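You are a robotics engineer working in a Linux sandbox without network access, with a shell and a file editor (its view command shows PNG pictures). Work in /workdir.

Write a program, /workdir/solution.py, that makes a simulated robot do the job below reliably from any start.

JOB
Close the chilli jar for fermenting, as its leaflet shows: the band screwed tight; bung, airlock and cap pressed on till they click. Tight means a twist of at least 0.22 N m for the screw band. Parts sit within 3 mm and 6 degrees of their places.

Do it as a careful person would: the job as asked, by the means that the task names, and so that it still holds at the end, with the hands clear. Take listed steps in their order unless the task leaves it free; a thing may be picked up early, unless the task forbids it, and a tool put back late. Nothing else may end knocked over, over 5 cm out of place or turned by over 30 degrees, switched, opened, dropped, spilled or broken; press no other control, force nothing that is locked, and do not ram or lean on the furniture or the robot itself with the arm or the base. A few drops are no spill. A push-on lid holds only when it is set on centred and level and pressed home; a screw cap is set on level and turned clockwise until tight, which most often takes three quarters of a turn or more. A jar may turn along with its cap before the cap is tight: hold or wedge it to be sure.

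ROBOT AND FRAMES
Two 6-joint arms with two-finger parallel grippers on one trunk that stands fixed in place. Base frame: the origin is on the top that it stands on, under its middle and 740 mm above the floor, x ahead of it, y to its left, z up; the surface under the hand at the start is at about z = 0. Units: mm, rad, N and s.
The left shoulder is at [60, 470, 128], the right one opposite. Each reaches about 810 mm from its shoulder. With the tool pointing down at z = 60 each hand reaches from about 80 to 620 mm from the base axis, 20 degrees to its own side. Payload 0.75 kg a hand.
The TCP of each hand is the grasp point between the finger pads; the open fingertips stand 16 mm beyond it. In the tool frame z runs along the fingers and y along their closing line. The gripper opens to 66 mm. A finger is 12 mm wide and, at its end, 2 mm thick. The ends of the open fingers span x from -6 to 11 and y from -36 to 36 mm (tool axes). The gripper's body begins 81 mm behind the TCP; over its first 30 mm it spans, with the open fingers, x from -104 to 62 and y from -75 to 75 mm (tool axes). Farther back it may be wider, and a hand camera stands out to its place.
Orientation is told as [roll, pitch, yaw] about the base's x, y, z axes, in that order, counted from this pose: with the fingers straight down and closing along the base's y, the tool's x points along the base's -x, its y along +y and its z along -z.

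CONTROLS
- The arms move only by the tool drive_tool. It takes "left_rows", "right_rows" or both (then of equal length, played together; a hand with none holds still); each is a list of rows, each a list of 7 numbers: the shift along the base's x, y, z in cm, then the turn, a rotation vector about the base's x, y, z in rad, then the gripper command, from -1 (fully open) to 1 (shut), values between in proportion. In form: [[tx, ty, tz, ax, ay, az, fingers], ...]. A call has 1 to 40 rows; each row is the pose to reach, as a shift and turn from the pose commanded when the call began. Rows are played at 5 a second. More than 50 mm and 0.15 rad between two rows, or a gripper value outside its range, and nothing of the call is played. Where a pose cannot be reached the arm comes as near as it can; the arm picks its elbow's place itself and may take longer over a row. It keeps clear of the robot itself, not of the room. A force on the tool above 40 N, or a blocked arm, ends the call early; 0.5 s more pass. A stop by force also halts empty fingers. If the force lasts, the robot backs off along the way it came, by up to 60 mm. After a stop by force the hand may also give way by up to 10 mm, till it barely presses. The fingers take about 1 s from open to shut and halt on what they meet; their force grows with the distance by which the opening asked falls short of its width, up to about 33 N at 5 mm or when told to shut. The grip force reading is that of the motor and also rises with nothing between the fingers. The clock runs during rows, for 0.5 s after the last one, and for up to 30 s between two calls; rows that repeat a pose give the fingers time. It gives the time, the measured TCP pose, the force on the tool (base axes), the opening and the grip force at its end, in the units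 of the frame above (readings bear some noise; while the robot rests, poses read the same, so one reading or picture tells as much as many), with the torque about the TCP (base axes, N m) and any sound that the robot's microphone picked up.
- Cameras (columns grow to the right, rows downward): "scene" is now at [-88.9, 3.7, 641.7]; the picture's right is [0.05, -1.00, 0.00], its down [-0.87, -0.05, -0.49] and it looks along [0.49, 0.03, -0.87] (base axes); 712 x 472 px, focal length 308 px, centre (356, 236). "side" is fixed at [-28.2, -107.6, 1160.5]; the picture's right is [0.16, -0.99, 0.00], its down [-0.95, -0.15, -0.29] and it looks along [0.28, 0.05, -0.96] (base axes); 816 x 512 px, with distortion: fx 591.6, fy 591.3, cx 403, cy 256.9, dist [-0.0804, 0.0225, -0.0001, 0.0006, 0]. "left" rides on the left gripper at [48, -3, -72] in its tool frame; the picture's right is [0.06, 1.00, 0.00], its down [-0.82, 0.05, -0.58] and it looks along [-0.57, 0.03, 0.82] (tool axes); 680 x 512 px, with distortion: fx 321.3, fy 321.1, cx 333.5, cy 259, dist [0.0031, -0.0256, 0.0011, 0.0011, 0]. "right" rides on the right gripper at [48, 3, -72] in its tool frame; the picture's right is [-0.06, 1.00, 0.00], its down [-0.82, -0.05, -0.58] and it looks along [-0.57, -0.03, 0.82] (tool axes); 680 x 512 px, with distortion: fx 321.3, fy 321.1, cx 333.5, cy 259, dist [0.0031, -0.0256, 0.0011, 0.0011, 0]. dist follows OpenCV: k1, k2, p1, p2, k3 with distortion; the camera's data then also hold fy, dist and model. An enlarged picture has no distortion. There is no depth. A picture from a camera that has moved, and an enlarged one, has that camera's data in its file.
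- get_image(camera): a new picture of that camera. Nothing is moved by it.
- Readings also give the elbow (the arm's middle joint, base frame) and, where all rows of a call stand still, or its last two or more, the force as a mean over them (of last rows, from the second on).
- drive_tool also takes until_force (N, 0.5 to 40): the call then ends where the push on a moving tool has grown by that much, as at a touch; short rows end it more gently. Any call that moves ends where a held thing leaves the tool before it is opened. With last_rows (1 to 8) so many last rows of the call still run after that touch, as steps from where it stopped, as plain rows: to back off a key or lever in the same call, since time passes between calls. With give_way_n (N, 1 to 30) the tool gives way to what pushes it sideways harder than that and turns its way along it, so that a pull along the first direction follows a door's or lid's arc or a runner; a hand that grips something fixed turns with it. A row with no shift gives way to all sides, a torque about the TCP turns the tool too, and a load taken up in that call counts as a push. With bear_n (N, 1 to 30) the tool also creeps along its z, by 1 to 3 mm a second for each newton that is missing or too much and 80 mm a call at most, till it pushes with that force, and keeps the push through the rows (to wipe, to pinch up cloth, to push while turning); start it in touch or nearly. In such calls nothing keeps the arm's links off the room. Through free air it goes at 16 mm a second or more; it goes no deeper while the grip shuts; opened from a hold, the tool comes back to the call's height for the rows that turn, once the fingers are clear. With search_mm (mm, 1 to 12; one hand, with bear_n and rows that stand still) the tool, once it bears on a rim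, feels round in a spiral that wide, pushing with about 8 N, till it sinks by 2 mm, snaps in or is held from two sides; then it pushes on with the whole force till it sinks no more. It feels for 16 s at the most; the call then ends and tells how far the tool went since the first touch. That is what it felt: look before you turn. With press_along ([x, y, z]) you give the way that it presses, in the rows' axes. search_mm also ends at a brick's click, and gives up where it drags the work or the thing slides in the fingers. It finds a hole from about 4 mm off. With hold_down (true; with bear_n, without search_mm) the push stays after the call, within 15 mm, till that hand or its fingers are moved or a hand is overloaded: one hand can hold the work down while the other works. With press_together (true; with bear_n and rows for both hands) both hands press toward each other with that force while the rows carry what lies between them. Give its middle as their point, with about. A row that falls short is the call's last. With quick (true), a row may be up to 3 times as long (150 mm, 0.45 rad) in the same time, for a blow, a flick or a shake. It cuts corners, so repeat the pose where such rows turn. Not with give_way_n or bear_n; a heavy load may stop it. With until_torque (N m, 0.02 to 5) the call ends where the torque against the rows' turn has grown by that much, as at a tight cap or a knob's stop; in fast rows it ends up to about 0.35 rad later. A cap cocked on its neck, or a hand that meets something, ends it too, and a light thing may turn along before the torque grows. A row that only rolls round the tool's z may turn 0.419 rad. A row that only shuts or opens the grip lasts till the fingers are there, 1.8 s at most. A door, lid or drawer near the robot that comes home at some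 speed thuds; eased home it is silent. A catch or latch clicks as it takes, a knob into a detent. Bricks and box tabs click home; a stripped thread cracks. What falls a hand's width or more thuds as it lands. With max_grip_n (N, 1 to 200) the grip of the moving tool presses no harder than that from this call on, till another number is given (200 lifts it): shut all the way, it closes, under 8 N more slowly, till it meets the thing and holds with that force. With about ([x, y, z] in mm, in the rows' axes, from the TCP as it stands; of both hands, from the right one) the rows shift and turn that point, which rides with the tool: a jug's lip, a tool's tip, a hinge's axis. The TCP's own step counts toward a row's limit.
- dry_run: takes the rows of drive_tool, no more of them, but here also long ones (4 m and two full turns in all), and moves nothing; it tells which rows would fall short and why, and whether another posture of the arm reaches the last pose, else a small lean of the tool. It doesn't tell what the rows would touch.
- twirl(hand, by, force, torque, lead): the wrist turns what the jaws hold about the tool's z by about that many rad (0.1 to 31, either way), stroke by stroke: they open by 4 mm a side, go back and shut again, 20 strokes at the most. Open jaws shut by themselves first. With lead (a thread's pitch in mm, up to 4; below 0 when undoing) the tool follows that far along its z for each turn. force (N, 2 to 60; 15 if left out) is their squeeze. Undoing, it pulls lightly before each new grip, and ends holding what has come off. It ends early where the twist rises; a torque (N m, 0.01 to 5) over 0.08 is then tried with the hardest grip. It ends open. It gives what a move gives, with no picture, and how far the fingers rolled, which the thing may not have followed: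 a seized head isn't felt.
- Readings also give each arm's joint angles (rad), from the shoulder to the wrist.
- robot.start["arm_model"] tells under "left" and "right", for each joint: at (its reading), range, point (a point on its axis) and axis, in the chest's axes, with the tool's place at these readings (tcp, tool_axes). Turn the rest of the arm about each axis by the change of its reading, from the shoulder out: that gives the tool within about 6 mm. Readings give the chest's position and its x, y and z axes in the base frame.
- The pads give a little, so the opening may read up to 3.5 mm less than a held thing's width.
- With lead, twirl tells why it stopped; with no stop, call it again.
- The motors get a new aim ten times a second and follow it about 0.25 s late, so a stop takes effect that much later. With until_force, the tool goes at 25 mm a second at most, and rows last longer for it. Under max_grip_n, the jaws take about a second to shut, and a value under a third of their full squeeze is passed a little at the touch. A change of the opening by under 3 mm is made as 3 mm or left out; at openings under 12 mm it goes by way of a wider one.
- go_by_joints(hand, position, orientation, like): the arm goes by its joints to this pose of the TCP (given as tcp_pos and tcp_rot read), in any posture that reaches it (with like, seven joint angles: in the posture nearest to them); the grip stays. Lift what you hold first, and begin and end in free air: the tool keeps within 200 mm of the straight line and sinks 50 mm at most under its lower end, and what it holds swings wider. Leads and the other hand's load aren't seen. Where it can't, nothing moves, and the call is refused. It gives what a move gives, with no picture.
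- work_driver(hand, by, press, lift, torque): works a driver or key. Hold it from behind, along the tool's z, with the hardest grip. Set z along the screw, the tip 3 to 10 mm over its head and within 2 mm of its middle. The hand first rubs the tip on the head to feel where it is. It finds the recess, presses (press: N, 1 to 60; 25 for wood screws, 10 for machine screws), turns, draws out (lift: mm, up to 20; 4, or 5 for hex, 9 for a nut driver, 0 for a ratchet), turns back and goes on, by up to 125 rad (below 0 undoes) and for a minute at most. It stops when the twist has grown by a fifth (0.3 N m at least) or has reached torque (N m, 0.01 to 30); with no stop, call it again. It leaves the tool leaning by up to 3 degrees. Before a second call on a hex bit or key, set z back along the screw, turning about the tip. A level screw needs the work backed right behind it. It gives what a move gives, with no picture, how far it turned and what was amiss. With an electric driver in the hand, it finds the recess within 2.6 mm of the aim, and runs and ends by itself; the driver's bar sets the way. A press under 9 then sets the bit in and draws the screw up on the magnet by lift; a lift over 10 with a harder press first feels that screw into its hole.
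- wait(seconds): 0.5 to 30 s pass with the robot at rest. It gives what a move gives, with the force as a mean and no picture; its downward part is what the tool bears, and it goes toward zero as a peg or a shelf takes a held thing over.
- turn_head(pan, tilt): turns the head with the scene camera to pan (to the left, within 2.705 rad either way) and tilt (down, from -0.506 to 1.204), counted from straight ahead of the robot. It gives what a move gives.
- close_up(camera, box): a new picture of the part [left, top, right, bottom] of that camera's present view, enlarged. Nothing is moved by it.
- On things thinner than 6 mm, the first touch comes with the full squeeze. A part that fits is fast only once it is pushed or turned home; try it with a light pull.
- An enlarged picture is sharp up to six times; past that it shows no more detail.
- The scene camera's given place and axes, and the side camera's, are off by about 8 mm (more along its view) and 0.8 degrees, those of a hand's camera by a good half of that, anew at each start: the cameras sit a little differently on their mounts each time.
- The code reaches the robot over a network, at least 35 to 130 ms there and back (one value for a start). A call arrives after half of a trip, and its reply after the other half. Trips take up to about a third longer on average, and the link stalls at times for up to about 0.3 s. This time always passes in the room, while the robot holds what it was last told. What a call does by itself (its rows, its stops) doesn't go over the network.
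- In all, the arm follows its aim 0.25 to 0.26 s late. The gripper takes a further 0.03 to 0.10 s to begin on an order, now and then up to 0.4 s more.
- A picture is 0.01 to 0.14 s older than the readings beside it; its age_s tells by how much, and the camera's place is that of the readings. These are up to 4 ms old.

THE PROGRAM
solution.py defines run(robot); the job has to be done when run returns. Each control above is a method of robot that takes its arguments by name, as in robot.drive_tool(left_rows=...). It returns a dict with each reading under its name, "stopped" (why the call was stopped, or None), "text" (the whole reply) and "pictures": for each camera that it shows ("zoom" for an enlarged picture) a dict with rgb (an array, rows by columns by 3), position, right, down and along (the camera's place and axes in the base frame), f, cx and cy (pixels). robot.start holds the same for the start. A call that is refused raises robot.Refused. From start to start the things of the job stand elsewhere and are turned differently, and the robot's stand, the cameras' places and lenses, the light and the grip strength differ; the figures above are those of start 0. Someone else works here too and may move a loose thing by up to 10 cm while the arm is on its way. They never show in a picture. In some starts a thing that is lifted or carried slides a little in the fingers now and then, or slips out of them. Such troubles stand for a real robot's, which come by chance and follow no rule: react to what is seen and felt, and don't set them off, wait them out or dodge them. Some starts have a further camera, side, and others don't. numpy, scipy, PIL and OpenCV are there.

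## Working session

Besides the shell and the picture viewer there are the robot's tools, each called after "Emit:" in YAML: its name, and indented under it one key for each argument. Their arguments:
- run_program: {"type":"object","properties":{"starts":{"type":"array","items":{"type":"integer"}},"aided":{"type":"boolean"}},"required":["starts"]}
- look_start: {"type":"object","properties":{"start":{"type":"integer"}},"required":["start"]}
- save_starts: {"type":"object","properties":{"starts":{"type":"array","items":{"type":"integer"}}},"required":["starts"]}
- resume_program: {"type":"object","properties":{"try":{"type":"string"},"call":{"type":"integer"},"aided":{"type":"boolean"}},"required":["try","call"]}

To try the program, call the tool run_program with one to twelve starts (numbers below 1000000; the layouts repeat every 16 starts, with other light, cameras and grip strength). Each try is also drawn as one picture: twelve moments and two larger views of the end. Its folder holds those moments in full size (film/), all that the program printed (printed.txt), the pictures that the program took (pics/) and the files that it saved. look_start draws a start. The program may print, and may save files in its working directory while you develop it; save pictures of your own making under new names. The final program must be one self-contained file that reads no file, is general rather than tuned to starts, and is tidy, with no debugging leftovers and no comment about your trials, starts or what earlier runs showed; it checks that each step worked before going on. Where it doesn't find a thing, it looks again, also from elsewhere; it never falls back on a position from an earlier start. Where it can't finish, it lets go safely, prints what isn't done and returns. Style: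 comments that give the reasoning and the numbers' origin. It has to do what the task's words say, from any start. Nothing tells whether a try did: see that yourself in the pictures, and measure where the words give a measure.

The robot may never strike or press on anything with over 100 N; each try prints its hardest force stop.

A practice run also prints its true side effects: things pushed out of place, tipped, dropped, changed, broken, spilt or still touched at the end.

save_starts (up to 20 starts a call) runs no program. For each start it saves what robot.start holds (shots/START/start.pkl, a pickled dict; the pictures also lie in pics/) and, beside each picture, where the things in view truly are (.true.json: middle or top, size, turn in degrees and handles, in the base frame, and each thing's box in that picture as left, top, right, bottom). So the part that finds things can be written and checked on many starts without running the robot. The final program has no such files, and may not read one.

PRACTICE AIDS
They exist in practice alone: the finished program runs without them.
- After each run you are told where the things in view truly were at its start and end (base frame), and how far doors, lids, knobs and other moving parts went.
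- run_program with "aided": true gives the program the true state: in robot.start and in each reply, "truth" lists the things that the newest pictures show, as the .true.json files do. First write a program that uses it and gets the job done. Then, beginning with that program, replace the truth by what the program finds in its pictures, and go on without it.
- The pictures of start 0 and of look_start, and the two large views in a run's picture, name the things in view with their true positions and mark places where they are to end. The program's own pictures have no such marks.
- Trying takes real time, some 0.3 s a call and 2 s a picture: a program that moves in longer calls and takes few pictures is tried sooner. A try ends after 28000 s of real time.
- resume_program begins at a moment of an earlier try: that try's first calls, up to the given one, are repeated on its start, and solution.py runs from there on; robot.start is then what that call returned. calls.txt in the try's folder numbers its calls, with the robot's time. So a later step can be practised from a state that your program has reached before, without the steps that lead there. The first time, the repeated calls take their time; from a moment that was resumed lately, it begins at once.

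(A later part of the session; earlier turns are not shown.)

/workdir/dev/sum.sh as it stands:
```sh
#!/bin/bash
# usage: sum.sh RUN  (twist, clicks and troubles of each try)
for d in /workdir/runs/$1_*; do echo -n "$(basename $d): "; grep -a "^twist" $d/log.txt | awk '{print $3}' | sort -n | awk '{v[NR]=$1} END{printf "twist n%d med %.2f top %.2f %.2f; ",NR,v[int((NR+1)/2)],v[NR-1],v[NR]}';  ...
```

Emit:
run_program:
  starts: [152,153,154,155,156,157,158,159,160,161,162,163]

```text
start 152: the program ran to its end; ended at 1115 s after 715 calls; force stops 0; side effects: none; picture: runs/056_start152/film.png
truly, at the start (base frame, mm): chilli jar middle [121.0, -122.0, 53.0], turned 23.0 degrees; stoneware weight middle [175.0, 152.0, 11.0], turned 164.0 degrees; rubber seal middle [178.0, 231.0, 18.0], turned 89.0 degrees; lid insert middle [93.0, 104.0, 9.0], turned -159.0 degrees; airlock float middle [289.0, -26.0, 18.0], turned 122.0 degrees; screw band middle [341.0, 257.0, 10.0], turned 54.0 degrees; rubber bung middle [285.0, 24.0, 9.0], turned -23.0 degrees; airlock middle [336.0, 142.0, 16.0], turned -113.0 degrees; airlock cap middle [246.0, 114.0, 7.0], turned 151.0 degrees; airlock holder middle [370.0, -15.0, 13.0], turned -90.0 degrees; seal rest middle [178.0, 231.0, 8.0], turned 89.0 degrees; oak stave middle [377.0, -349.0, 49.0], turned -180.0 degrees; oak stave middle [423.0, -349.0, 49.0], turned -180.0 degrees; coffee tower leaflet middle [586.0, -200.0, 133.0], turned 90.0 degrees; oak stave middle [377.0, -387.0, 49.0], turned -180.0 degrees; wing nut middle [260.0, -355.0, 11.0], turned -180.0 degrees
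truly, at the end (base frame, mm): chilli jar middle [118.0, -115.0, 53.0], turned 0.0 degrees; stoneware weight middle [119.0, -116.0, 91.0], turned 171.0 degrees; rubber seal middle [118.0, -116.0, 106.0], turned -75.0 degrees; lid insert middle [117.0, -116.0, 112.0], turned 167.0 degrees; airlock float middle [118.0, -115.0, 156.0], turned 119.0 degrees; screw band middle [118.0, -115.0, 105.0], turned -39.0 degrees; rubber bung middle [117.0, -116.0, 122.0], turned -111.0 degrees; airlock middle [117.0, -116.0, 148.0], turned 42.0 degrees; airlock cap middle [117.0, -116.0, 179.0], turned 180.0 degrees; oak stave middle [377.0, -425.0, 49.0], turned -180.0 degrees; oak stave middle [377.0, -387.0, 49.0], turned -180.0 degrees; oak stave middle [423.0, -425.0, 49.0], turned -180.0 degrees; oak stave middle [377.0, -349.0, 49.0], turned -180.0 degrees; oak stave middle [423.0, -387.0, 49.0], turned -180.0 degrees; top hoop middle [255.0, -470.0, 7.0], turned 90.0 degrees; oak stave middle [423.0, -349.0, 49.0], turned -180.0 degrees
Done: the band is tight at 0.36 N m; bung, airlock and cap have clicked.
{'the fingers have not closed on the seal': 1, 'the seal is not in its seat': 1, 'the seal has met the rim': 1, 'the fingers have not closed on the float': 1}

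start 153: the program ran to its end; ended at 803 s after 522 calls; force stops 0; side effects: none; picture: runs/056_start153/film.png
truly, at the start (base frame, mm): chilli jar middle [298.0, 150.0, 53.0], turned -77.0 degrees; stoneware weight middle [214.0, 81.0, 11.0], turned -171.0 degrees; rubber seal middle [336.0, 375.0, 18.0], turned 71.0 degrees; lid insert middle [181.0, 213.0, 9.0], turned 26.0 degrees; airlock float middle [218.0, -13.0, 18.0], turned 24.0 degrees; screw band middle [413.0, 235.0, 10.0], turned 99.0 degrees; rubber bung middle [407.0, -128.0, 9.0], turned -158.0 degrees; airlock middle [299.0, 262.0, 16.0], turned 55.0 degrees; airlock cap middle [176.0, -87.0, 7.0], turned 173.0 degrees; airlock holder middle [370.0, -15.0, 13.0], turned -90.0 degrees; seal rest middle [336.0, 375.0, 8.0], turned 71.0 degrees; coffee tower leaflet middle [586.0, -200.0, 133.0], turned 90.0 degrees; fermenting jar leaflet middle [636.0, 280.0, 133.0], turned -76.0 degrees; oak stave middle [377.0, -349.0, 49.0], turned 180.0 degrees; oak stave middle [423.0, -349.0, 49.0], turned 180.0 degrees; oak stave middle [377.0, -387.0, 49.0], turned 180.0 degrees
truly, at the end (base frame, mm): chilli jar middle [296.0, 151.0, 53.0], turned -82.0 degrees; stoneware weight middle [296.0, 151.0, 91.0], turned -120.0 degrees; rubber seal middle [296.0, 150.0, 106.0], turned 16.0 degrees; lid insert middle [295.0, 151.0, 112.0], turned 80.0 degrees; airlock float middle [295.0, 150.0, 156.0], turned 41.0 degrees; screw band middle [296.0, 151.0, 105.0], turned 73.0 degrees; rubber bung middle [295.0, 151.0, 122.0], turned -73.0 degrees; airlock middle [295.0, 151.0, 148.0], turned 178.0 degrees; airlock cap middle [295.0, 151.0, 179.0], turned -173.0 degrees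; oak stave middle [377.0, -425.0, 49.0], turned 180.0 degrees; oak stave middle [377.0, -387.0, 49.0], turned 180.0 degrees; oak stave middle [423.0, -425.0, 49.0], turned 180.0 degrees; oak stave middle [377.0, -349.0, 49.0], turned 180.0 degrees; oak stave middle [423.0, -387.0, 49.0], turned 180.0 degrees; top hoop middle [255.0, -470.0, 7.0], turned 90.0 degrees; oak stave middle [423.0, -349.0, 49.0], turned 180.0 degrees
Done: the band is tight at 0.25 N m; bung, airlock and cap have clicked.
{'the right arm does not get to its pose': 1}

start 154: the program ran to its end; ended at 872 s after 555 calls; force stops 0; side effects: none; picture: runs/056_start154/film.png
truly, at the start (base frame, mm): chilli jar middle [350.0, 147.0, 53.0], turned 70.0 degrees; stoneware weight middle [265.0, 463.0, 11.0], turned 72.0 degrees; rubber seal middle [209.0, 383.0, 18.0], turned 87.0 degrees; lid insert middle [376.0, 298.0, 9.0], turned -54.0 degrees; airlock float middle [185.0, -26.0, 18.0], turned 42.0 degrees; screw band middle [468.0, 321.0, 10.0], turned -156.0 degrees; rubber bung middle [443.0, 58.0, 9.0], turned 140.0 degrees; airlock middle [267.0, 187.0, 16.0], turned -169.0 degrees; airlock cap middle [246.0, 26.0, 7.0], turned 0.0 degrees; airlock holder middle [370.0, -15.0, 13.0], turned -90.0 degrees; seal rest middle [209.0, 383.0, 8.0], turned 87.0 degrees; fermenting jar leaflet middle [646.0, 301.0, 133.0], turned -88.0 degrees; coffee tower leaflet middle [586.0, -200.0, 133.0], turned 90.0 degrees; oak stave middle [377.0, -349.0, 49.0], turned 180.0 degrees; oak stave middle [423.0, -349.0, 49.0], turned 180.0 degrees; wing nut middle [260.0, -355.0, 11.0], turned -180.0 degrees
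truly, at the end (base frame, mm): chilli jar middle [349.0, 147.0, 53.0], turned 52.0 degrees; stoneware weight middle [349.0, 148.0, 91.0], turned -51.0 degrees; rubber seal middle [348.0, 147.0, 106.0], turned 8.0 degrees; lid insert middle [349.0, 147.0, 112.0], turned -117.0 degrees; airlock float middle [349.0, 146.0, 156.0], turned 58.0 degrees; screw band middle [349.0, 147.0, 105.0], turned -68.0 degrees; rubber bung middle [349.0, 147.0, 122.0], turned -147.0 degrees; airlock middle [349.0, 147.0, 148.0], turned 49.0 degrees; airlock cap middle [349.0, 147.0, 179.0], turned 16.0 degrees; oak stave middle [377.0, -425.0, 49.0], turned 180.0 degrees; oak stave middle [377.0, -387.0, 49.0], turned 180.0 degrees; oak stave middle [423.0, -425.0, 49.0], turned 180.0 degrees; oak stave middle [377.0, -349.0, 49.0], turned 180.0 degrees; oak stave middle [423.0, -387.0, 49.0], turned 180.0 degrees; top hoop middle [255.0, -470.0, 7.0], turned 90.0 degrees; oak stave middle [423.0, -349.0, 49.0], turned 180.0 degrees
Done: the band is tight at 0.27 N m; bung, airlock and cap have clicked.
{}

start 155: the program ran to its end; ended at 889 s after 565 calls; force stops 0; side effects: none; picture: runs/056_start155/film.png
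truly, at the start (base frame, mm): chilli jar middle [218.0, 196.0, 53.0], turned -33.0 degrees; stoneware weight middle [409.0, 369.0, 11.0], turned 179.0 degrees; rubber seal middle [240.0, 331.0, 18.0], turned 86.0 degrees; lid insert middle [269.0, -47.0, 9.0], turned -100.0 degrees; airlock float middle [326.0, 196.0, 18.0], turned 116.0 degrees; screw band middle [433.0, 104.0, 10.0], turned -169.0 degrees; rubber bung middle [458.0, 37.0, 9.0], turned -158.0 degrees; airlock middle [194.0, -101.0, 16.0], turned 117.0 degrees; airlock cap middle [331.0, -235.0, 7.0], turned -63.0 degrees; airlock holder middle [370.0, -65.0, 13.0], turned -90.0 degrees; seal rest middle [240.0, 331.0, 8.0], turned 86.0 degrees; coffee tower leaflet middle [586.0, -250.0, 133.0], turned 90.0 degrees; fermenting jar leaflet middle [612.0, 196.0, 133.0], turned -86.0 degrees; oak stave middle [377.0, -399.0, 49.0], turned 180.0 degrees; oak stave middle [423.0, -399.0, 49.0], turned 180.0 degrees; wing nut middle [260.0, -405.0, 11.0], turned -180.0 degrees
truly, at the end (base frame, mm): chilli jar middle [213.0, 193.0, 53.0], turned -53.0 degrees; stoneware weight middle [213.0, 193.0, 91.0], turned -179.0 degrees; rubber seal middle [213.0, 193.0, 106.0], turned 32.0 degrees; lid insert middle [213.0, 193.0, 112.0], turned -107.0 degrees; airlock float middle [213.0, 193.0, 156.0], turned 74.0 degrees; screw band middle [213.0, 193.0, 105.0], turned 175.0 degrees; rubber bung middle [213.0, 193.0, 122.0], turned -17.0 degrees; airlock middle [213.0, 193.0, 148.0], turned -75.0 degrees; airlock cap middle [213.0, 193.0, 180.0], turned -52.0 degrees; oak stave middle [377.0, -475.0, 49.0], turned 180.0 degrees; oak stave middle [377.0, -437.0, 49.0], turned 180.0 degrees; oak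 stave middle [377.0, -399.0, 49.0], turned 180.0 degrees; oak stave middle [423.0, -475.0, 49.0], turned 180.0 degrees; oak stave middle [423.0, -437.0, 49.0], turned 180.0 degrees; oak stave middle [423.0, -399.0, 49.0], turned 180.0 degrees; wing nut middle [260.0, -405.0, 11.0], turned -180.0 degrees
Done: the band is tight at 0.33 N m; bung, airlock and cap have clicked.
{}

start 156: the program ran to its end; ended at 738 s after 481 calls; force stops 0; side effects: none; picture: runs/056_start156/film.png
truly, at the start (base frame, mm): chilli jar middle [197.0, 215.0, 53.0], turned -112.0 degrees; stoneware weight middle [415.0, 395.0, 11.0], turned 55.0 degrees; rubber seal middle [202.0, 383.0, 18.0], turned 80.0 degrees; lid insert middle [311.0, 129.0, 9.0], turned -51.0 degrees; airlock float middle [420.0, 85.0, 18.0], turned 27.0 degrees; screw band middle [305.0, 413.0, 10.0], turned 116.0 degrees; rubber bung middle [437.0, 241.0, 9.0], turned -78.0 degrees; airlock middle [182.0, 80.0, 16.0], turned -144.0 degrees; airlock cap middle [229.0, -147.0, 7.0], turned 158.0 degrees; oak stave middle [377.0, -425.0, 49.0], turned 180.0 degrees; oak stave middle [377.0, -387.0, 49.0], turned 180.0 degrees; oak stave middle [423.0, -425.0, 49.0], turned 180.0 degrees; oak stave middle [377.0, -349.0, 49.0], turned 180.0 degrees; oak stave middle [423.0, -387.0, 49.0], turned 180.0 degrees; top hoop middle [255.0, -470.0, 7.0], turned 90.0 degrees; oak stave middle [423.0, -349.0, 49.0], turned 180.0 degrees
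truly, at the end (base frame, mm): chilli jar middle [199.0, 219.0, 53.0], turned -121.0 degrees; stoneware weight middle [199.0, 219.0, 91.0], turned 76.0 degrees; rubber seal middle [199.0, 219.0, 106.0], turned 22.0 degrees; lid insert middle [199.0, 219.0, 112.0], turned -76.0 degrees; airlock float middle [198.0, 219.0, 156.0], turned 75.0 degrees; screw band middle [199.0, 219.0, 105.0], turned 43.0 degrees; rubber bung middle [199.0, 219.0, 122.0], turned -47.0 degrees; airlock middle [199.0, 219.0, 148.0], turned 161.0 degrees; airlock cap middle [199.0, 219.0, 179.0], turned 174.0 degrees; oak stave middle [377.0, -425.0, 49.0], turned 180.0 degrees; oak stave middle [377.0, -387.0, 49.0], turned 180.0 degrees; oak stave middle [423.0, -425.0, 49.0], turned 180.0 degrees; oak stave middle [377.0, -349.0, 49.0], turned 180.0 degrees; oak stave middle [423.0, -387.0, 49.0], turned 180.0 degrees; top hoop middle [255.0, -470.0, 7.0], turned 90.0 degrees; oak stave middle [423.0, -349.0, 49.0], turned 180.0 degrees
Done: the band is tight at 0.33 N m; bung, airlock and cap have clicked.
{}

start 157: the program ran to its end; ended at 799 s after 531 calls; force stops 0; side effects: none; picture: runs/056_start157/film.png
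truly, at the start (base frame, mm): chilli jar middle [71.0, 123.0, 53.0], turned -108.0 degrees; stoneware weight middle [358.0, 136.0, 11.0], turned 137.0 degrees; rubber seal middle [261.0, 343.0, 18.0], turned 106.0 degrees; lid insert middle [341.0, 240.0, 9.0], turned -24.0 degrees; airlock float middle [228.0, -112.0, 18.0], turned -99.0 degrees; screw band middle [140.0, 230.0, 10.0], turned -100.0 degrees; rubber bung middle [250.0, 209.0, 9.0], turned 41.0 degrees; airlock middle [196.0, 110.0, 16.0], turned 111.0 degrees; airlock cap middle [275.0, 11.0, 7.0], turned -51.0 degrees; oak stave middle [377.0, -425.0, 49.0], turned 180.0 degrees; oak stave middle [377.0, -387.0, 49.0], turned 180.0 degrees; fermenting jar leaflet middle [603.0, 303.0, 133.0], turned -109.0 degrees; oak stave middle [423.0, -425.0, 49.0], turned 180.0 degrees; oak stave middle [377.0, -349.0, 49.0], turned 180.0 degrees; oak stave middle [423.0, -387.0, 49.0], turned 180.0 degrees; top hoop middle [255.0, -470.0, 7.0], turned 90.0 degrees
truly, at the end (base frame, mm): chilli jar middle [72.0, 203.0, 53.0], turned -116.0 degrees; stoneware weight middle [71.0, 204.0, 91.0], turned 61.0 degrees; rubber seal middle [72.0, 203.0, 106.0], turned 44.0 degrees; lid insert middle [72.0, 203.0, 112.0], turned -86.0 degrees; airlock float middle [72.0, 203.0, 156.0], turned -113.0 degrees; screw band middle [72.0, 203.0, 105.0], turned 105.0 degrees; rubber bung middle [72.0, 203.0, 122.0], turned -5.0 degrees; airlock middle [72.0, 203.0, 148.0], turned -62.0 degrees; airlock cap middle [72.0, 203.0, 180.0], turned -81.0 degrees; oak stave middle [377.0, -425.0, 49.0], turned 180.0 degrees; oak stave middle [377.0, -387.0, 49.0], turned 180.0 degrees; oak stave middle [423.0, -425.0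, 49.0], turned 180.0 degrees; oak stave middle [377.0, -349.0, 49.0], turned 180.0 degrees; oak stave middle [423.0, -387.0, 49.0], turned 180.0 degrees; top hoop middle [255.0, -470.0, 7.0], turned 90.0 degrees; oak stave middle [423.0, -349.0, 49.0], turned 180.0 degrees
Done: the band is tight at 0.22 N m; bung, airlock and cap have clicked.
{}

start 158: the program ran to its end; ended at 869 s after 562 calls; force stops 0; side effects: none; picture: runs/056_start158/film.png
truly, at the start (base frame, mm): chilli jar middle [177.0, 111.0, 53.0], turned 52.0 degrees; stoneware weight middle [249.0, 228.0, 11.0], turned 142.0 degrees; rubber seal middle [339.0, 400.0, 18.0], turned 80.0 degrees; lid insert middle [280.0, 62.0, 9.0], turned -156.0 degrees; airlock float middle [122.0, 25.0, 18.0], turned 111.0 degrees; screw band middle [336.0, 212.0, 10.0], turned 120.0 degrees; rubber bung middle [374.0, 241.0, 9.0], turned -87.0 degrees; airlock middle [452.0, 278.0, 16.0], turned 131.0 degrees; airlock cap middle [182.0, -176.0, 7.0], turned -148.0 degrees; oak stave middle [377.0, -425.0, 49.0], turned 180.0 degrees; oak stave middle [377.0, -387.0, 49.0], turned 180.0 degrees; oak stave middle [423.0, -425.0, 49.0], turned 180.0 degrees; seal rest middle [339.0, 400.0, 8.0], turned 80.0 degrees; oak stave middle [377.0, -349.0, 49.0], turned 180.0 degrees; oak stave middle [423.0, -387.0, 49.0], turned 180.0 degrees; top hoop middle [255.0, -470.0, 7.0], turned 90.0 degrees
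truly, at the end (base frame, mm): chilli jar middle [172.0, 110.0, 53.0], turned 32.0 degrees; stoneware weight middle [171.0, 109.0, 91.0], turned 157.0 degrees; rubber seal middle [171.0, 110.0, 106.0], turned 12.0 degrees; lid insert middle [171.0, 110.0, 112.0], turned 159.0 degrees; airlock float middle [172.0, 110.0, 156.0], turned -151.0 degrees; screw band middle [172.0, 110.0, 105.0], turned -15.0 degrees; rubber bung middle [171.0, 110.0, 122.0], turned -120.0 degrees; airlock middle [171.0, 110.0, 148.0], turned 31.0 degrees; airlock cap middle [171.0, 110.0, 179.0], turned 61.0 degrees; oak stave middle [377.0, -425.0, 49.0], turned 180.0 degrees; oak stave middle [377.0, -387.0, 49.0], turned 180.0 degrees; oak stave middle [423.0, -425.0, 49.0], turned 180.0 degrees; oak stave middle [377.0, -349.0, 49.0], turned 180.0 degrees; top hoop middle [255.0, -470.0, 7.0], turned 90.0 degrees; oak stave middle [423.0, -387.0, 49.0], turned 180.0 degrees; oak stave middle [423.0, -349.0, 49.0], turned 180.0 degrees
Done: the band is tight at 0.37 N m; bung, airlock and cap have clicked.
{'the weight is not where it was': 1}

start 159: the program ran to its end; ended at 1340 s after 833 calls; force stops 0; side effects: none; picture: runs/056_start159/film.png
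truly, at the start (base frame, mm): chilli jar middle [215.0, 168.0, 53.0], turned 100.0 degrees; stoneware weight middle [243.0, -101.0, 11.0], turned 16.0 degrees; rubber seal middle [122.0, 306.0, 18.0], turned 99.0 degrees; lid insert middle [390.0, 140.0, 9.0], turned 98.0 degrees; airlock float middle [142.0, 149.0, 18.0], turned 111.0 degrees; screw band middle [332.0, 398.0, 10.0], turned -26.0 degrees; rubber bung middle [345.0, -148.0, 22.0], turned -9.0 degrees; airlock middle [457.0, -51.0, 16.0], turned -65.0 degrees; airlock cap middle [339.0, -163.0, 7.0], turned -47.0 degrees; airlock holder middle [370.0, -15.0, 13.0], turned -90.0 degrees; coffee tower leaflet middle [586.0, -200.0, 133.0], turned 90.0 degrees; oak stave middle [377.0, -349.0, 49.0], turned -180.0 degrees; oak stave middle [423.0, -349.0, 49.0], turned -180.0 degrees; seal rest middle [122.0, 306.0, 8.0], turned 99.0 degrees; oak stave middle [377.0, -387.0, 49.0], turned -180.0 degrees; wing nut middle [260.0, -355.0, 11.0], turned -180.0 degrees
truly, at the end (base frame, mm): chilli jar middle [324.0, 210.0, 53.0], turned 103.0 degrees; stoneware weight middle [325.0, 210.0, 91.0], turned 17.0 degrees; rubber seal middle [324.0, 210.0, 106.0], turned 68.0 degrees; lid insert middle [324.0, 210.0, 112.0], turned 115.0 degrees; airlock float middle [142.0, 149.0, 18.0], turned 111.0 degrees; screw band middle [324.0, 210.0, 105.0], turned -98.0 degrees; rubber bung middle [324.0, 210.0, 122.0], turned -158.0 degrees; airlock middle [324.0, 210.0, 152.0], turned -120.0 degrees; airlock cap middle [339.0, -163.0, 7.0], turned -47.0 degrees; oak stave middle [377.0, -425.0, 49.0], turned -180.0 degrees; oak stave middle [377.0, -387.0, 49.0], turned -180.0 degrees; oak stave middle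 [423.0, -425.0, 49.0], turned -180.0 degrees; oak stave middle [377.0, -349.0, 49.0], turned -180.0 degrees; oak stave middle [423.0, -387.0, 49.0], turned -180.0 degrees; top hoop middle [255.0, -470.0, 7.0], turned 90.0 degrees; oak stave middle [423.0, -349.0, 49.0], turned -180.0 degrees
Not done: airlock, float, cap (the airlock is not in its seat).
{'the fingers have not closed on the seal': 2, 'the airlock is not in its seat': 8, 'the airlock is not seen in the fingers': 1, 'the airlock has not clicked, or a fit below it has come loose': 1, 'the airlock is not where it was': 1, 'the jar is not where it was': 1}

start 160: the program ran to its end; ended at 946 s after 576 calls; force stops 0; side effects: none; picture: runs/056_start160/film.png
truly, at the start (base frame, mm): chilli jar middle [244.0, 145.0, 53.0], turned 110.0 degrees; stoneware weight middle [338.0, 231.0, 11.0], turned -140.0 degrees; rubber seal middle [140.0, 297.0, 18.0], turned 55.0 degrees; lid insert middle [382.0, 151.0, 9.0], turned -54.0 degrees; airlock float middle [292.0, -2.0, 18.0], turned -159.0 degrees; screw band middle [383.0, 362.0, 10.0], turned -52.0 degrees; rubber bung middle [447.0, -39.0, 9.0], turned 165.0 degrees; airlock middle [201.0, -90.0, 16.0], turned -40.0 degrees; airlock cap middle [203.0, 41.0, 7.0], turned -119.0 degrees; oak stave middle [377.0, -425.0, 49.0], turned 180.0 degrees; oak stave middle [377.0, -387.0, 49.0], turned 180.0 degrees; oak stave middle [423.0, -425.0, 49.0], turned 180.0 degrees; oak stave middle [377.0, -349.0, 49.0], turned 180.0 degrees; oak stave middle [423.0, -387.0, 49.0], turned 180.0 degrees; top hoop middle [255.0, -470.0, 7.0], turned 90.0 degrees; oak stave middle [423.0, -349.0, 49.0], turned 180.0 degrees
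truly, at the end (base frame, mm): chilli jar middle [242.0, 146.0, 53.0], turned 104.0 degrees; stoneware weight middle [241.0, 144.0, 91.0], turned 125.0 degrees; rubber seal middle [242.0, 145.0, 106.0], turned 50.0 degrees; lid insert middle [241.0, 145.0, 112.0], turned -104.0 degrees; airlock float middle [242.0, 145.0, 156.0], turned 129.0 degrees; screw band middle [242.0, 146.0, 105.0], turned -131.0 degrees; rubber bung middle [241.0, 145.0, 122.0], turned -22.0 degrees; airlock middle [241.0, 145.0, 148.0], turned 32.0 degrees; airlock cap middle [241.0, 145.0, 179.0], turned 153.0 degrees; oak stave middle [377.0, -425.0, 49.0], turned 180.0 degrees; oak stave middle [377.0, -387.0, 49.0], turned 180.0 degrees; oak stave middle [423.0, -425.0, 49.0], turned 180.0 degrees; oak stave middle [377.0, -349.0, 49.0], turned 180.0 degrees; oak stave middle [423.0, -387.0, 49.0], turned 180.0 degrees; top hoop middle [255.0, -470.0, 7.0], turned 90.0 degrees; oak stave middle [423.0, -349.0, 49.0], turned 180.0 degrees
Done: the band is tight at 0.27 N m; bung, airlock and cap have clicked.
{'the cap has left the fingers': 1, 'the cap lies the other way round': 1}

start 161: the program ran to its end; ended at 853 s after 549 calls; force stops 0; side effects: none; picture: runs/056_start161/film.png
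truly, at the start (base frame, mm): chilli jar middle [191.0, 40.0, 53.0], turned 118.0 degrees; stoneware weight middle [412.0, 370.0, 11.0], turned -41.0 degrees; rubber seal middle [282.0, 394.0, 18.0], turned 78.0 degrees; lid insert middle [314.0, 305.0, 9.0], turned -84.0 degrees; airlock float middle [217.0, 194.0, 18.0], turned -146.0 degrees; screw band middle [302.0, 211.0, 10.0], turned -152.0 degrees; rubber bung middle [261.0, 273.0, 9.0], turned -40.0 degrees; airlock middle [450.0, -103.0, 16.0], turned -16.0 degrees; airlock cap middle [104.0, -121.0, 7.0], turned 39.0 degrees; oak stave middle [377.0, -425.0, 49.0], turned 180.0 degrees; oak stave middle [377.0, -387.0, 49.0], turned 180.0 degrees; oak stave middle [423.0, -425.0, 49.0], turned 180.0 degrees; seal rest middle [282.0, 394.0, 8.0], turned 78.0 degrees; oak stave middle [377.0, -349.0, 49.0], turned 180.0 degrees; oak stave middle [423.0, -387.0, 49.0], turned 180.0 degrees; top hoop middle [255.0, -470.0, 7.0], turned 90.0 degrees
truly, at the end (base frame, mm): chilli jar middle [192.0, 41.0, 53.0], turned 112.0 degrees; stoneware weight middle [191.0, 42.0, 91.0], turned -31.0 degrees; rubber seal middle [191.0, 41.0, 106.0], turned 11.0 degrees; lid insert middle [191.0, 41.0, 112.0], turned -152.0 degrees; airlock float middle [191.0, 40.0, 156.0], turned 153.0 degrees; screw band middle [192.0, 41.0, 105.0], turned 135.0 degrees; rubber bung middle [191.0, 41.0, 122.0], turned -74.0 degrees; airlock middle [191.0, 41.0, 148.0], turned -43.0 degrees; airlock cap middle [191.0, 41.0, 179.0], turned 53.0 degrees; oak stave middle [377.0, -425.0, 49.0], turned 180.0 degrees; oak stave middle [377.0, -387.0, 49.0], turned 180.0 degrees; oak stave middle [423.0, -425.0, 49.0], turned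 180.0 degrees; oak stave middle [377.0, -349.0, 49.0], turned 180.0 degrees; oak stave middle [423.0, -387.0, 49.0], turned 180.0 degrees; top hoop middle [255.0, -470.0, 7.0], turned 90.0 degrees; oak stave middle [423.0, -349.0, 49.0], turned 180.0 degrees
Done: the band is tight at 0.26 N m; bung, airlock and cap have clicked.
{'the bung lies the other way round': 1}

start 162: the program ran to its end; ended at 1016 s after 612 calls; force stops 0; side effects: none; picture: runs/056_start162/film.png
truly, at the start (base frame, mm): chilli jar middle [246.0, 176.0, 53.0], turned -141.0 degrees; stoneware weight middle [362.0, 274.0, 11.0], turned 36.0 degrees; rubber seal middle [210.0, 343.0, 18.0], turned 98.0 degrees; lid insert middle [455.0, 103.0, 9.0], turned 126.0 degrees; airlock float middle [269.0, 91.0, 18.0], turned 94.0 degrees; screw band middle [339.0, 375.0, 10.0], turned -92.0 degrees; rubber bung middle [219.0, -53.0, 9.0], turned -27.0 degrees; airlock middle [201.0, 244.0, 16.0], turned 12.0 degrees; airlock cap middle [283.0, -137.0, 7.0], turned -107.0 degrees; airlock holder middle [370.0, -15.0, 13.0], turned -90.0 degrees; seal rest middle [210.0, 343.0, 8.0], turned 98.0 degrees; fermenting jar leaflet middle [609.0, 278.0, 133.0], turned -88.0 degrees; coffee tower leaflet middle [586.0, -200.0, 133.0], turned 90.0 degrees; oak stave middle [377.0, -349.0, 49.0], turned 180.0 degrees; oak stave middle [423.0, -349.0, 49.0], turned 180.0 degrees; wing nut middle [260.0, -355.0, 11.0], turned -180.0 degrees
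truly, at the end (base frame, mm): chilli jar middle [245.0, 182.0, 53.0], turned -161.0 degrees; stoneware weight middle [244.0, 184.0, 91.0], turned 1.0 degrees; rubber seal middle [245.0, 182.0, 106.0], turned 47.0 degrees; lid insert middle [245.0, 182.0, 112.0], turned -135.0 degrees; airlock float middle [244.0, 183.0, 156.0], turned 95.0 degrees; screw band middle [245.0, 182.0, 105.0], turned -176.0 degrees; rubber bung middle [245.0, 182.0, 122.0], turned -14.0 degrees; airlock middle [245.0, 182.0, 148.0], turned 166.0 degrees; airlock cap middle [245.0, 182.0, 179.0], turned -177.0 degrees; oak stave middle [377.0, -425.0, 49.0], turned 180.0 degrees; oak stave middle [377.0, -387.0, 49.0], turned 180.0 degrees; oak stave middle [423.0, -425.0, 49.0], turned 180.0 degrees; oak stave middle [377.0, -349.0, 49.0], turned 180.0 degrees; oak stave middle [423.0, -387.0, 49.0], turned 180.0 degrees; top hoop middle [255.0, -470.0, 7.0], turned 90.0 degrees; oak stave middle [423.0, -349.0, 49.0], turned 180.0 degrees
Done: the band is tight at 0.33 N m; bung, airlock and cap have clicked.
{'the airlock is not where it was': 4, 'neither hand can bring the airlock nearer to its seat': 2}

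start 163: the program ran to its end; ended at 999 s after 595 calls; force stops 0; side effects: none; picture: runs/056_start163/film.png
truly, at the start (base frame, mm): chilli jar middle [139.0, 13.0, 53.0], turned -37.0 degrees; stoneware weight middle [346.0, 130.0, 11.0], turned 85.0 degrees; rubber seal middle [263.0, 368.0, 18.0], turned 75.0 degrees; lid insert middle [80.0, 149.0, 9.0], turned 92.0 degrees; airlock float middle [215.0, 270.0, 18.0], turned -121.0 degrees; screw band middle [327.0, 228.0, 10.0], turned -92.0 degrees; rubber bung middle [284.0, 205.0, 9.0], turned 38.0 degrees; airlock middle [203.0, -61.0, 16.0], turned 124.0 degrees; airlock cap middle [461.0, 216.0, 7.0], turned -3.0 degrees; oak stave middle [377.0, -425.0, 49.0], turned 180.0 degrees; oak stave middle [377.0, -387.0, 49.0], turned 180.0 degrees; oak stave middle [423.0, -425.0, 49.0], turned 180.0 degrees; oak stave middle [377.0, -349.0, 49.0], turned 180.0 degrees; oak stave middle [423.0, -387.0, 49.0], turned 180.0 degrees; top hoop middle [255.0, -470.0, 7.0], turned 90.0 degrees; seal rest middle [263.0, 368.0, 8.0], turned 75.0 degrees
truly, at the end (base frame, mm): chilli jar middle [135.0, 19.0, 53.0], turned -54.0 degrees; stoneware weight middle [136.0, 21.0, 91.0], turned 38.0 degrees; rubber seal middle [135.0, 19.0, 106.0], turned 27.0 degrees; lid insert middle [135.0, 20.0, 112.0], turned 29.0 degrees; airlock float middle [134.0, 21.0, 156.0], turned -180.0 degrees; screw band middle [135.0, 19.0, 105.0], turned -164.0 degrees; rubber bung middle [135.0, 20.0, 122.0], turned -20.0 degrees; airlock middle [135.0, 20.0, 148.0], turned 73.0 degrees; airlock cap middle [135.0, 20.0, 179.0], turned -168.0 degrees; oak stave middle [377.0, -425.0, 49.0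], turned 180.0 degrees; oak stave middle [377.0, -387.0, 49.0], turned 180.0 degrees; oak stave middle [423.0, -425.0, 49.0], turned 180.0 degrees; oak stave middle [377.0, -349.0, 49.0], turned 180.0 degrees; oak stave middle [423.0, -387.0, 49.0], turned 180.0 degrees; top hoop middle [255.0, -470.0, 7.0], turned 90.0 degrees; oak stave middle [423.0, -349.0, 49.0], turned 180.0 degrees
Done: the band is tight at 0.23 N m; bung, airlock and cap have clicked.
{'the weight is not in its seat': 1, 'the bung is not where it was': 1, 'the airlock is not where it was': 1}
```

```bash
cd /workdir; sh dev/sum.sh 056; grep -a -n "^STEP\|TROUBLE\|^CHECK \|^LEFT\|^PICK\|^SETON\|^HOLD\|^AIM\|^LOWER\|^press\|heard=" runs/056_start159/log.txt | awk '/STEP airlock/{p=1} p' | cut -c1-170 | head -150
```

```text
056_start152: twist n17 med 0.13 top 0.45 0.54; bung x1 22N -1.3; cap x1 10N -1.3; airlock x1 16N -1.1; 
056_start153: twist n16 med 0.14 top 0.31 0.48; bung x1 22N -0.9; cap x1 8N -0.9; airlock x1 16N -1.2; 
056_start154: twist n20 med 0.20 top 0.43 0.52; bung x1 20N -1.0; cap x1 10N -1.0; airlock x1 18N -1.1; 
056_start155: twist n17 med 0.18 top 0.39 0.62; bung x1 16N -1.2; cap x1 ; airlock x1 12N -1.0; 
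056_start156: twist n16 med 0.07 top 0.40 0.40; bung x1 16N -1.4; cap x1 6N -1.0; airlock x1 14N -1.2; 
056_start157: twist n16 med 0.07 top 0.15 0.44; bung x1 18N -1.3; cap x1 ; airlock x1 14N -1.2; 
056_start158: twist n17 med 0.23 top 0.50 0.64; bung x1 20N -1.1; cap x1 6N -1.1; airlock x1 16N -1.1; 
056_start159: twist n17 med 0.15 top 0.43 0.56; bung x1 20N -1.4;  1 heard=thud 
056_start160: twist n16 med 0.16 top 0.31 0.54; bung x1 22N -1.4; cap x1 8N -1.0; airlock x1 16N -1.1;  1 heard=thud 
056_start161: twist n16 med 0.13 top 0.33 0.44; bung x1 22N -1.4; cap x1 10N -1.5; airlock x1 14N -1.3; 
056_start162: twist n17 med 0.14 top 0.46 0.49; bung x1 20N -1.1; cap x1 8N -1.1; airlock x1 14N -1.2; 
056_start163: twist n18 med 0.20 top 0.33 0.52; bung x1 20N -1.0; cap x1 8N -1.5; airlock x1 14N -1.5; 
2175:STEP airlock t 720.0 cpu 88
2176:PICK airlock right cost 10.8 lean 90 at [431.  -5.  16.] [ 0.43 -0.9   0.  ] q [-0.86  0.73  1.15  0.1   1.01  1.11]
2201:LOWER [-0.8 -1.  -0.7]
2205:STEP airlock t 752.5 cpu 89
2206:SETON airlock q [-0.93  0.75  1.35 -1.67  1.43 -1.02]
2223:HOLD airlock True d [-1.2 -0.2  0.7] tilt 0.5 w 30.6
2226:AIM [209.8  87.1 131.3] mark [210.3  87.4   0. ]
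2236:HOLD airlock True d [ 0.1 -0.  -0.1] tilt 0.1 w 30.6
2239:AIM [209.8  87.2 131.2] mark [210.3  87.4   0.1]
2247:LOWER [-1.2 -0.7  0.4]
2252:STEP airlock t 786.8 cpu 91
2264:CHECK airlock [-0.45  4.53 -2.6 ] 1.8199083704770083 0.4266112633891339 0.46790721872739793
2265:TROUBLE the airlock is not in its seat
2268:STEP airlock t 804.3 cpu 92
2269:PICK airlock left cost 1.0 lean 0 at [209.  93. 113.] [ 0.01 -0.03  1.  ] q [1.19 0.2  1.5  0.   1.43 0.38]
2293:LOWER [1.4 0.5 0.2]
2297:STEP airlock t 829.5 cpu 93
2298:SETON airlock q [1.2  0.19 1.51 0.   1.41 0.38]
2315:HOLD airlock True d [-4.3 -1.2  6.8] tilt 1.8 w 30.6
2318:AIM [210.4  87.6 131.2] mark [210.1  87.3   0. ]
2335:HOLD airlock True d [ 0.  -0.1 -0. ] tilt 0.1 w 30.6
2338:AIM [210.4  87.4 131.1] mark [210.3  87.4   0. ]
2352:LOWER [ 0.1  0.3 -1.6]
2357:STEP airlock t 861.5 cpu 95
2365:CHECK airlock [-2.3   3.73 -3.39] 0.7552983121818112 0 0.3908131216140033
2366:TROUBLE the airlock is not in its seat
2369:STEP airlock t 866.5 cpu 96
2370:PICK airlock left cost 0.9 lean 0 at [208.  92. 112.] [-0.   -0.01  1.  ] q [ 1.21  0.19  1.53 -0.    1.41 -0.65]
2390:LOWER [-0.2 -0.2 -0. ]
2394:STEP airlock t 887.0 cpu 96
2395:SETON airlock q [ 1.2   0.19  1.51  0.    1.41 -0.66]
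2405:HOLD airlock True d [-4.4  0.2  6.3] tilt 0.8 w 30.8
2408:AIM [210.4  87.3 131.4] mark [211.   87.6   0. ]
2419:HOLD airlock True d [0. 0. 0.] tilt 0.0 w 30.8
2422:AIM [210.5  87.2 131.5] mark [211.   87.5   0. ]
2436:LOWER [0.  1.6 0.5]
2441:STEP airlock t 916.4 cpu 98
2449:CHECK airlock [ 0.12  4.48 -3.  ] 3.0837151061438703 0.5114237930477259 0.5251964320634716
2450:TROUBLE the airlock is not in its seat
2453:STEP airlock t 921.4 cpu 98
2454:PICK airlock left cost 1.5 lean 10 at [209.  93. 112.] [ 0.04 -0.04  1.  ] q [ 1.2   0.09  1.65 -0.01  1.24  0.12]
2474:LOWER [0.2 0.4 0.6]
2478:STEP airlock t 940.2 cpu 99
2479:SETON airlock q [ 1.21  0.07  1.67 -0.03  1.19  0.14]
2489:HOLD airlock True d [-4.9 -1.7  9.1] tilt 1.5 w 30.6
2492:AIM [210.3  87.4 131. ] mark [210.7  87.6   0. ]
2502:HOLD airlock True d [-0.1 -1.1 -0.8] tilt 1.5 w 30.6
2506:AIM [210.3  87.5 131. ] mark [210.7  87.7   0. ]
2520:LOWER [-0.  -0.3  0.7]
2525:STEP airlock t 968.5 cpu 101
2534:CHECK airlock [-2.76  2.07 -1.77] 1.178540414429905 0.6568883774780545 0.2269337547246978
2535:TROUBLE the airlock is not in its seat
2538:STEP airlock t 976.3 cpu 101
2539:PICK airlock left cost 1.3 lean 10 at [207.  90. 113.] [ 0.01 -0.02  1.  ] q [ 1.21  0.08  1.67 -0.03  1.21  0.15]
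2559:LOWER [ 0.5  1.6 -0.9]
2563:STEP airlock t 998.4 cpu 102
2564:SETON airlock q [ 1.21  0.07  1.67 -0.03  1.19  0.14]
2581:HOLD airlock False d [0. 0. 0.] tilt 0.0 w 30.1
2582:TROUBLE the airlock is not seen in the fingers
2584:STEP airlock t 1000.1 cpu 102
2585:SETON airlock q [ 1.16  0.08  1.66  0.07  1.2  -0.45]
2596:HOLD airlock True d [-7.4 -1.8  7.5] tilt 2.4 w 30.1
2599:AIM [210.3  87.2 130.9] mark [210.8  87.5  -0. ]
2609:HOLD airlock True d [ 0.5 -0.9 -0.5] tilt 0.9 w 30.1
2612:AIM [210.4  87.5 131.1] mark [210.9  87.7  -0. ]
2626:LOWER [-0.4 -1.  -0.3]
2631:STEP airlock t 1030.8 cpu 104
2640:CHECK airlock [ -3.13   0.79 -10.79] 3.675154055211564 0 0.3357008460950647
2641:TROUBLE the airlock is not in its seat
2644:STEP airlock t 1040.5 cpu 104
2645:PICK airlock left cost 1.6 lean 10 at [205.  89. 104.] [ 0.06 -0.02  1.  ] q [ 1.23  0.12  1.63 -0.07  1.26  0.7 ]
2665:LOWER [-0.3 -0.1  0.1]
2669:STEP airlock t 1064.2 cpu 105
2670:SETON airlock q [ 1.16  0.08  1.67  0.07  1.2  -0.45]
2681:HOLD airlock True d [-4.2 -1.1  0.3] tilt 4.8 w 30.6
2684:AIM [210.3  87.3 131. ] mark [210.7  87.8  -0. ]
2695:HOLD airlock True d [-0.1 -0.1 -0.1] tilt 0.1 w 30.6
2698:AIM [210.6  87.3 131.2] mark [210.8  87.7  -0. ]
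2706:LOWER [-0.3 -0.3 -0.1]
2711:STEP airlock t 1088.6 cpu 107
2721:CHECK airlock [ 1.83  4.37 -4.91] 2.527494676979854 0 0.5527119718424046
2722:TROUBLE the airlock is not in its seat
2725:STEP airlock t 1096.3 cpu 107
2726:PICK airlock left cost 1.5 lean 10 at [212.  93. 110.] [ 0.   -0.04  1.  ] q [ 1.16  0.1   1.65  0.06  1.24 -0.45]
2748:LOWER [0.4 0.4 0.5]
2752:STEP airlock t 1120.3 cpu 108
2753:SETON airlock q [ 1.16  0.08  1.66  0.07  1.2  -0.45]
2763:HOLD airlock True d [-5.1 -1.2  0.7] tilt 4.7 w 30.6
2766:AIM [210.2  87.8 130.9] mark [210.7  87.7   0. ]
2776:HOLD airlock True d [-0.  -0.1 -0.1] tilt 0.1 w 30.6
2779:AIM [210.4  88.  131.3] mark [210.7  87.9   0. ]
2791:LOWER [-0.2 -0.2 -0.5]
2796:STEP airlock t 1145.8 cpu 110
2807:CHECK airlock [-0.31 -2.21 -3.83] 1.3696881225025404 0 0.29243866167360066
2813:LOWER [0.2 0.7 0.2]
2815:press 6 -6.363708413424405
2817:press 8 -13.974598964392584
2819:press 10 -15.564749549978217
2821:press 12 -17.58141074211116
2823:press 14 -19.791821202245643
2825:press 16 -19.902027015158495
2827:press 18 -19.899036464990104
2829:press 20 -20.0052792957745
2831:press 22 -19.99908710733291
2833:press 24 -20.113868316243924
2835:press 26 -20.113913970081086
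2837:press 28 -20.116912256435143
2839:press 30 -20.096233450635367
2841:press 32 -20.096233450635367
2843:press 34 -20.213578946322826
2844:LEFT -21.000097790058874
2847:TROUBLE the airlock has not clicked, or a fit below it has come loose
2850:STEP airlock t 1195.5 cpu 110
2861:CHECK airlock [ 5.64  2.27 -2.94] 1.753802414149748 0 0.49466158755973627
2862:TROUBLE the airlock is not in its seat
2865:STEP airlock t 1210.3 cpu 111
2866:PICK airlock left cost 1.7 lean 10 at [215.  90. 112.] [ 0.03 -0.01  1.  ] q [ 1.22  0.11  1.63 -0.09  1.25  0.69]
2877:TROUBLE the airlock is not where it was
2880:STEP airlock t 1223.8 cpu 112
3469:CHECK airlock [-2.51  6.69 -3.3 ] 0.5837092972951007 None 0.4482385243043944
3471:PICK airlock left cost 1.4 lean 10 at [208.  94. 112.] [-0.01  0.01  1.  ] q [ 1.19  0.04  1.72  0.02  1.16 -0.15]
3489:LOWER [ 0.1 -0.5 -0.3]
3494:STEP airlock t 1276.6 cpu 133
3495:SETON airlock q [ 1.16  0.08  1.67  0.07  1.2  -0.45]
3505:HOLD airlock True d [-4.7 -0.3  8.3] tilt 0.7 w 30.4
3510:TROUBLE the jar is not where it was
3512:  #794 t1283 l n16 [114.11 355.7   69.39]  p [330.4, 414.5, 320.7] F [6.0, -1.7, 5.5] T [-0.04, 0.03, -0.09] w 30.4 32.3 heard: thud heard=thud
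3554:STEP airlock t 1285.1 cpu 140
3555:SETON airlock q [ 0.79 -0.09  1.84 -0.01  1.19 -0.02]
3573:HOLD airlock True d [ 0.1 -0.2  0.8] tilt 1.2 w 30.4
3576:AIM [318.1 209.6 131.4] mark [318.6 210.4   0. ]
3593:HOLD airlock True d [-0.  -0.   0.1] tilt 0.0 w 30.4
3596:AIM [318.  209.7 131.5] mark [318.4 210.2   0. ]
3614:LOWER [0.8 0.2 0.3]
3619:STEP airlock t 1330.1 cpu 142
3627:CHECK airlock [-1.71  3.55 -2.41] 2.0029719051044026 0.2805267433076608 0.4542337551853087
3628:TROUBLE the airlock is not in its seat
```

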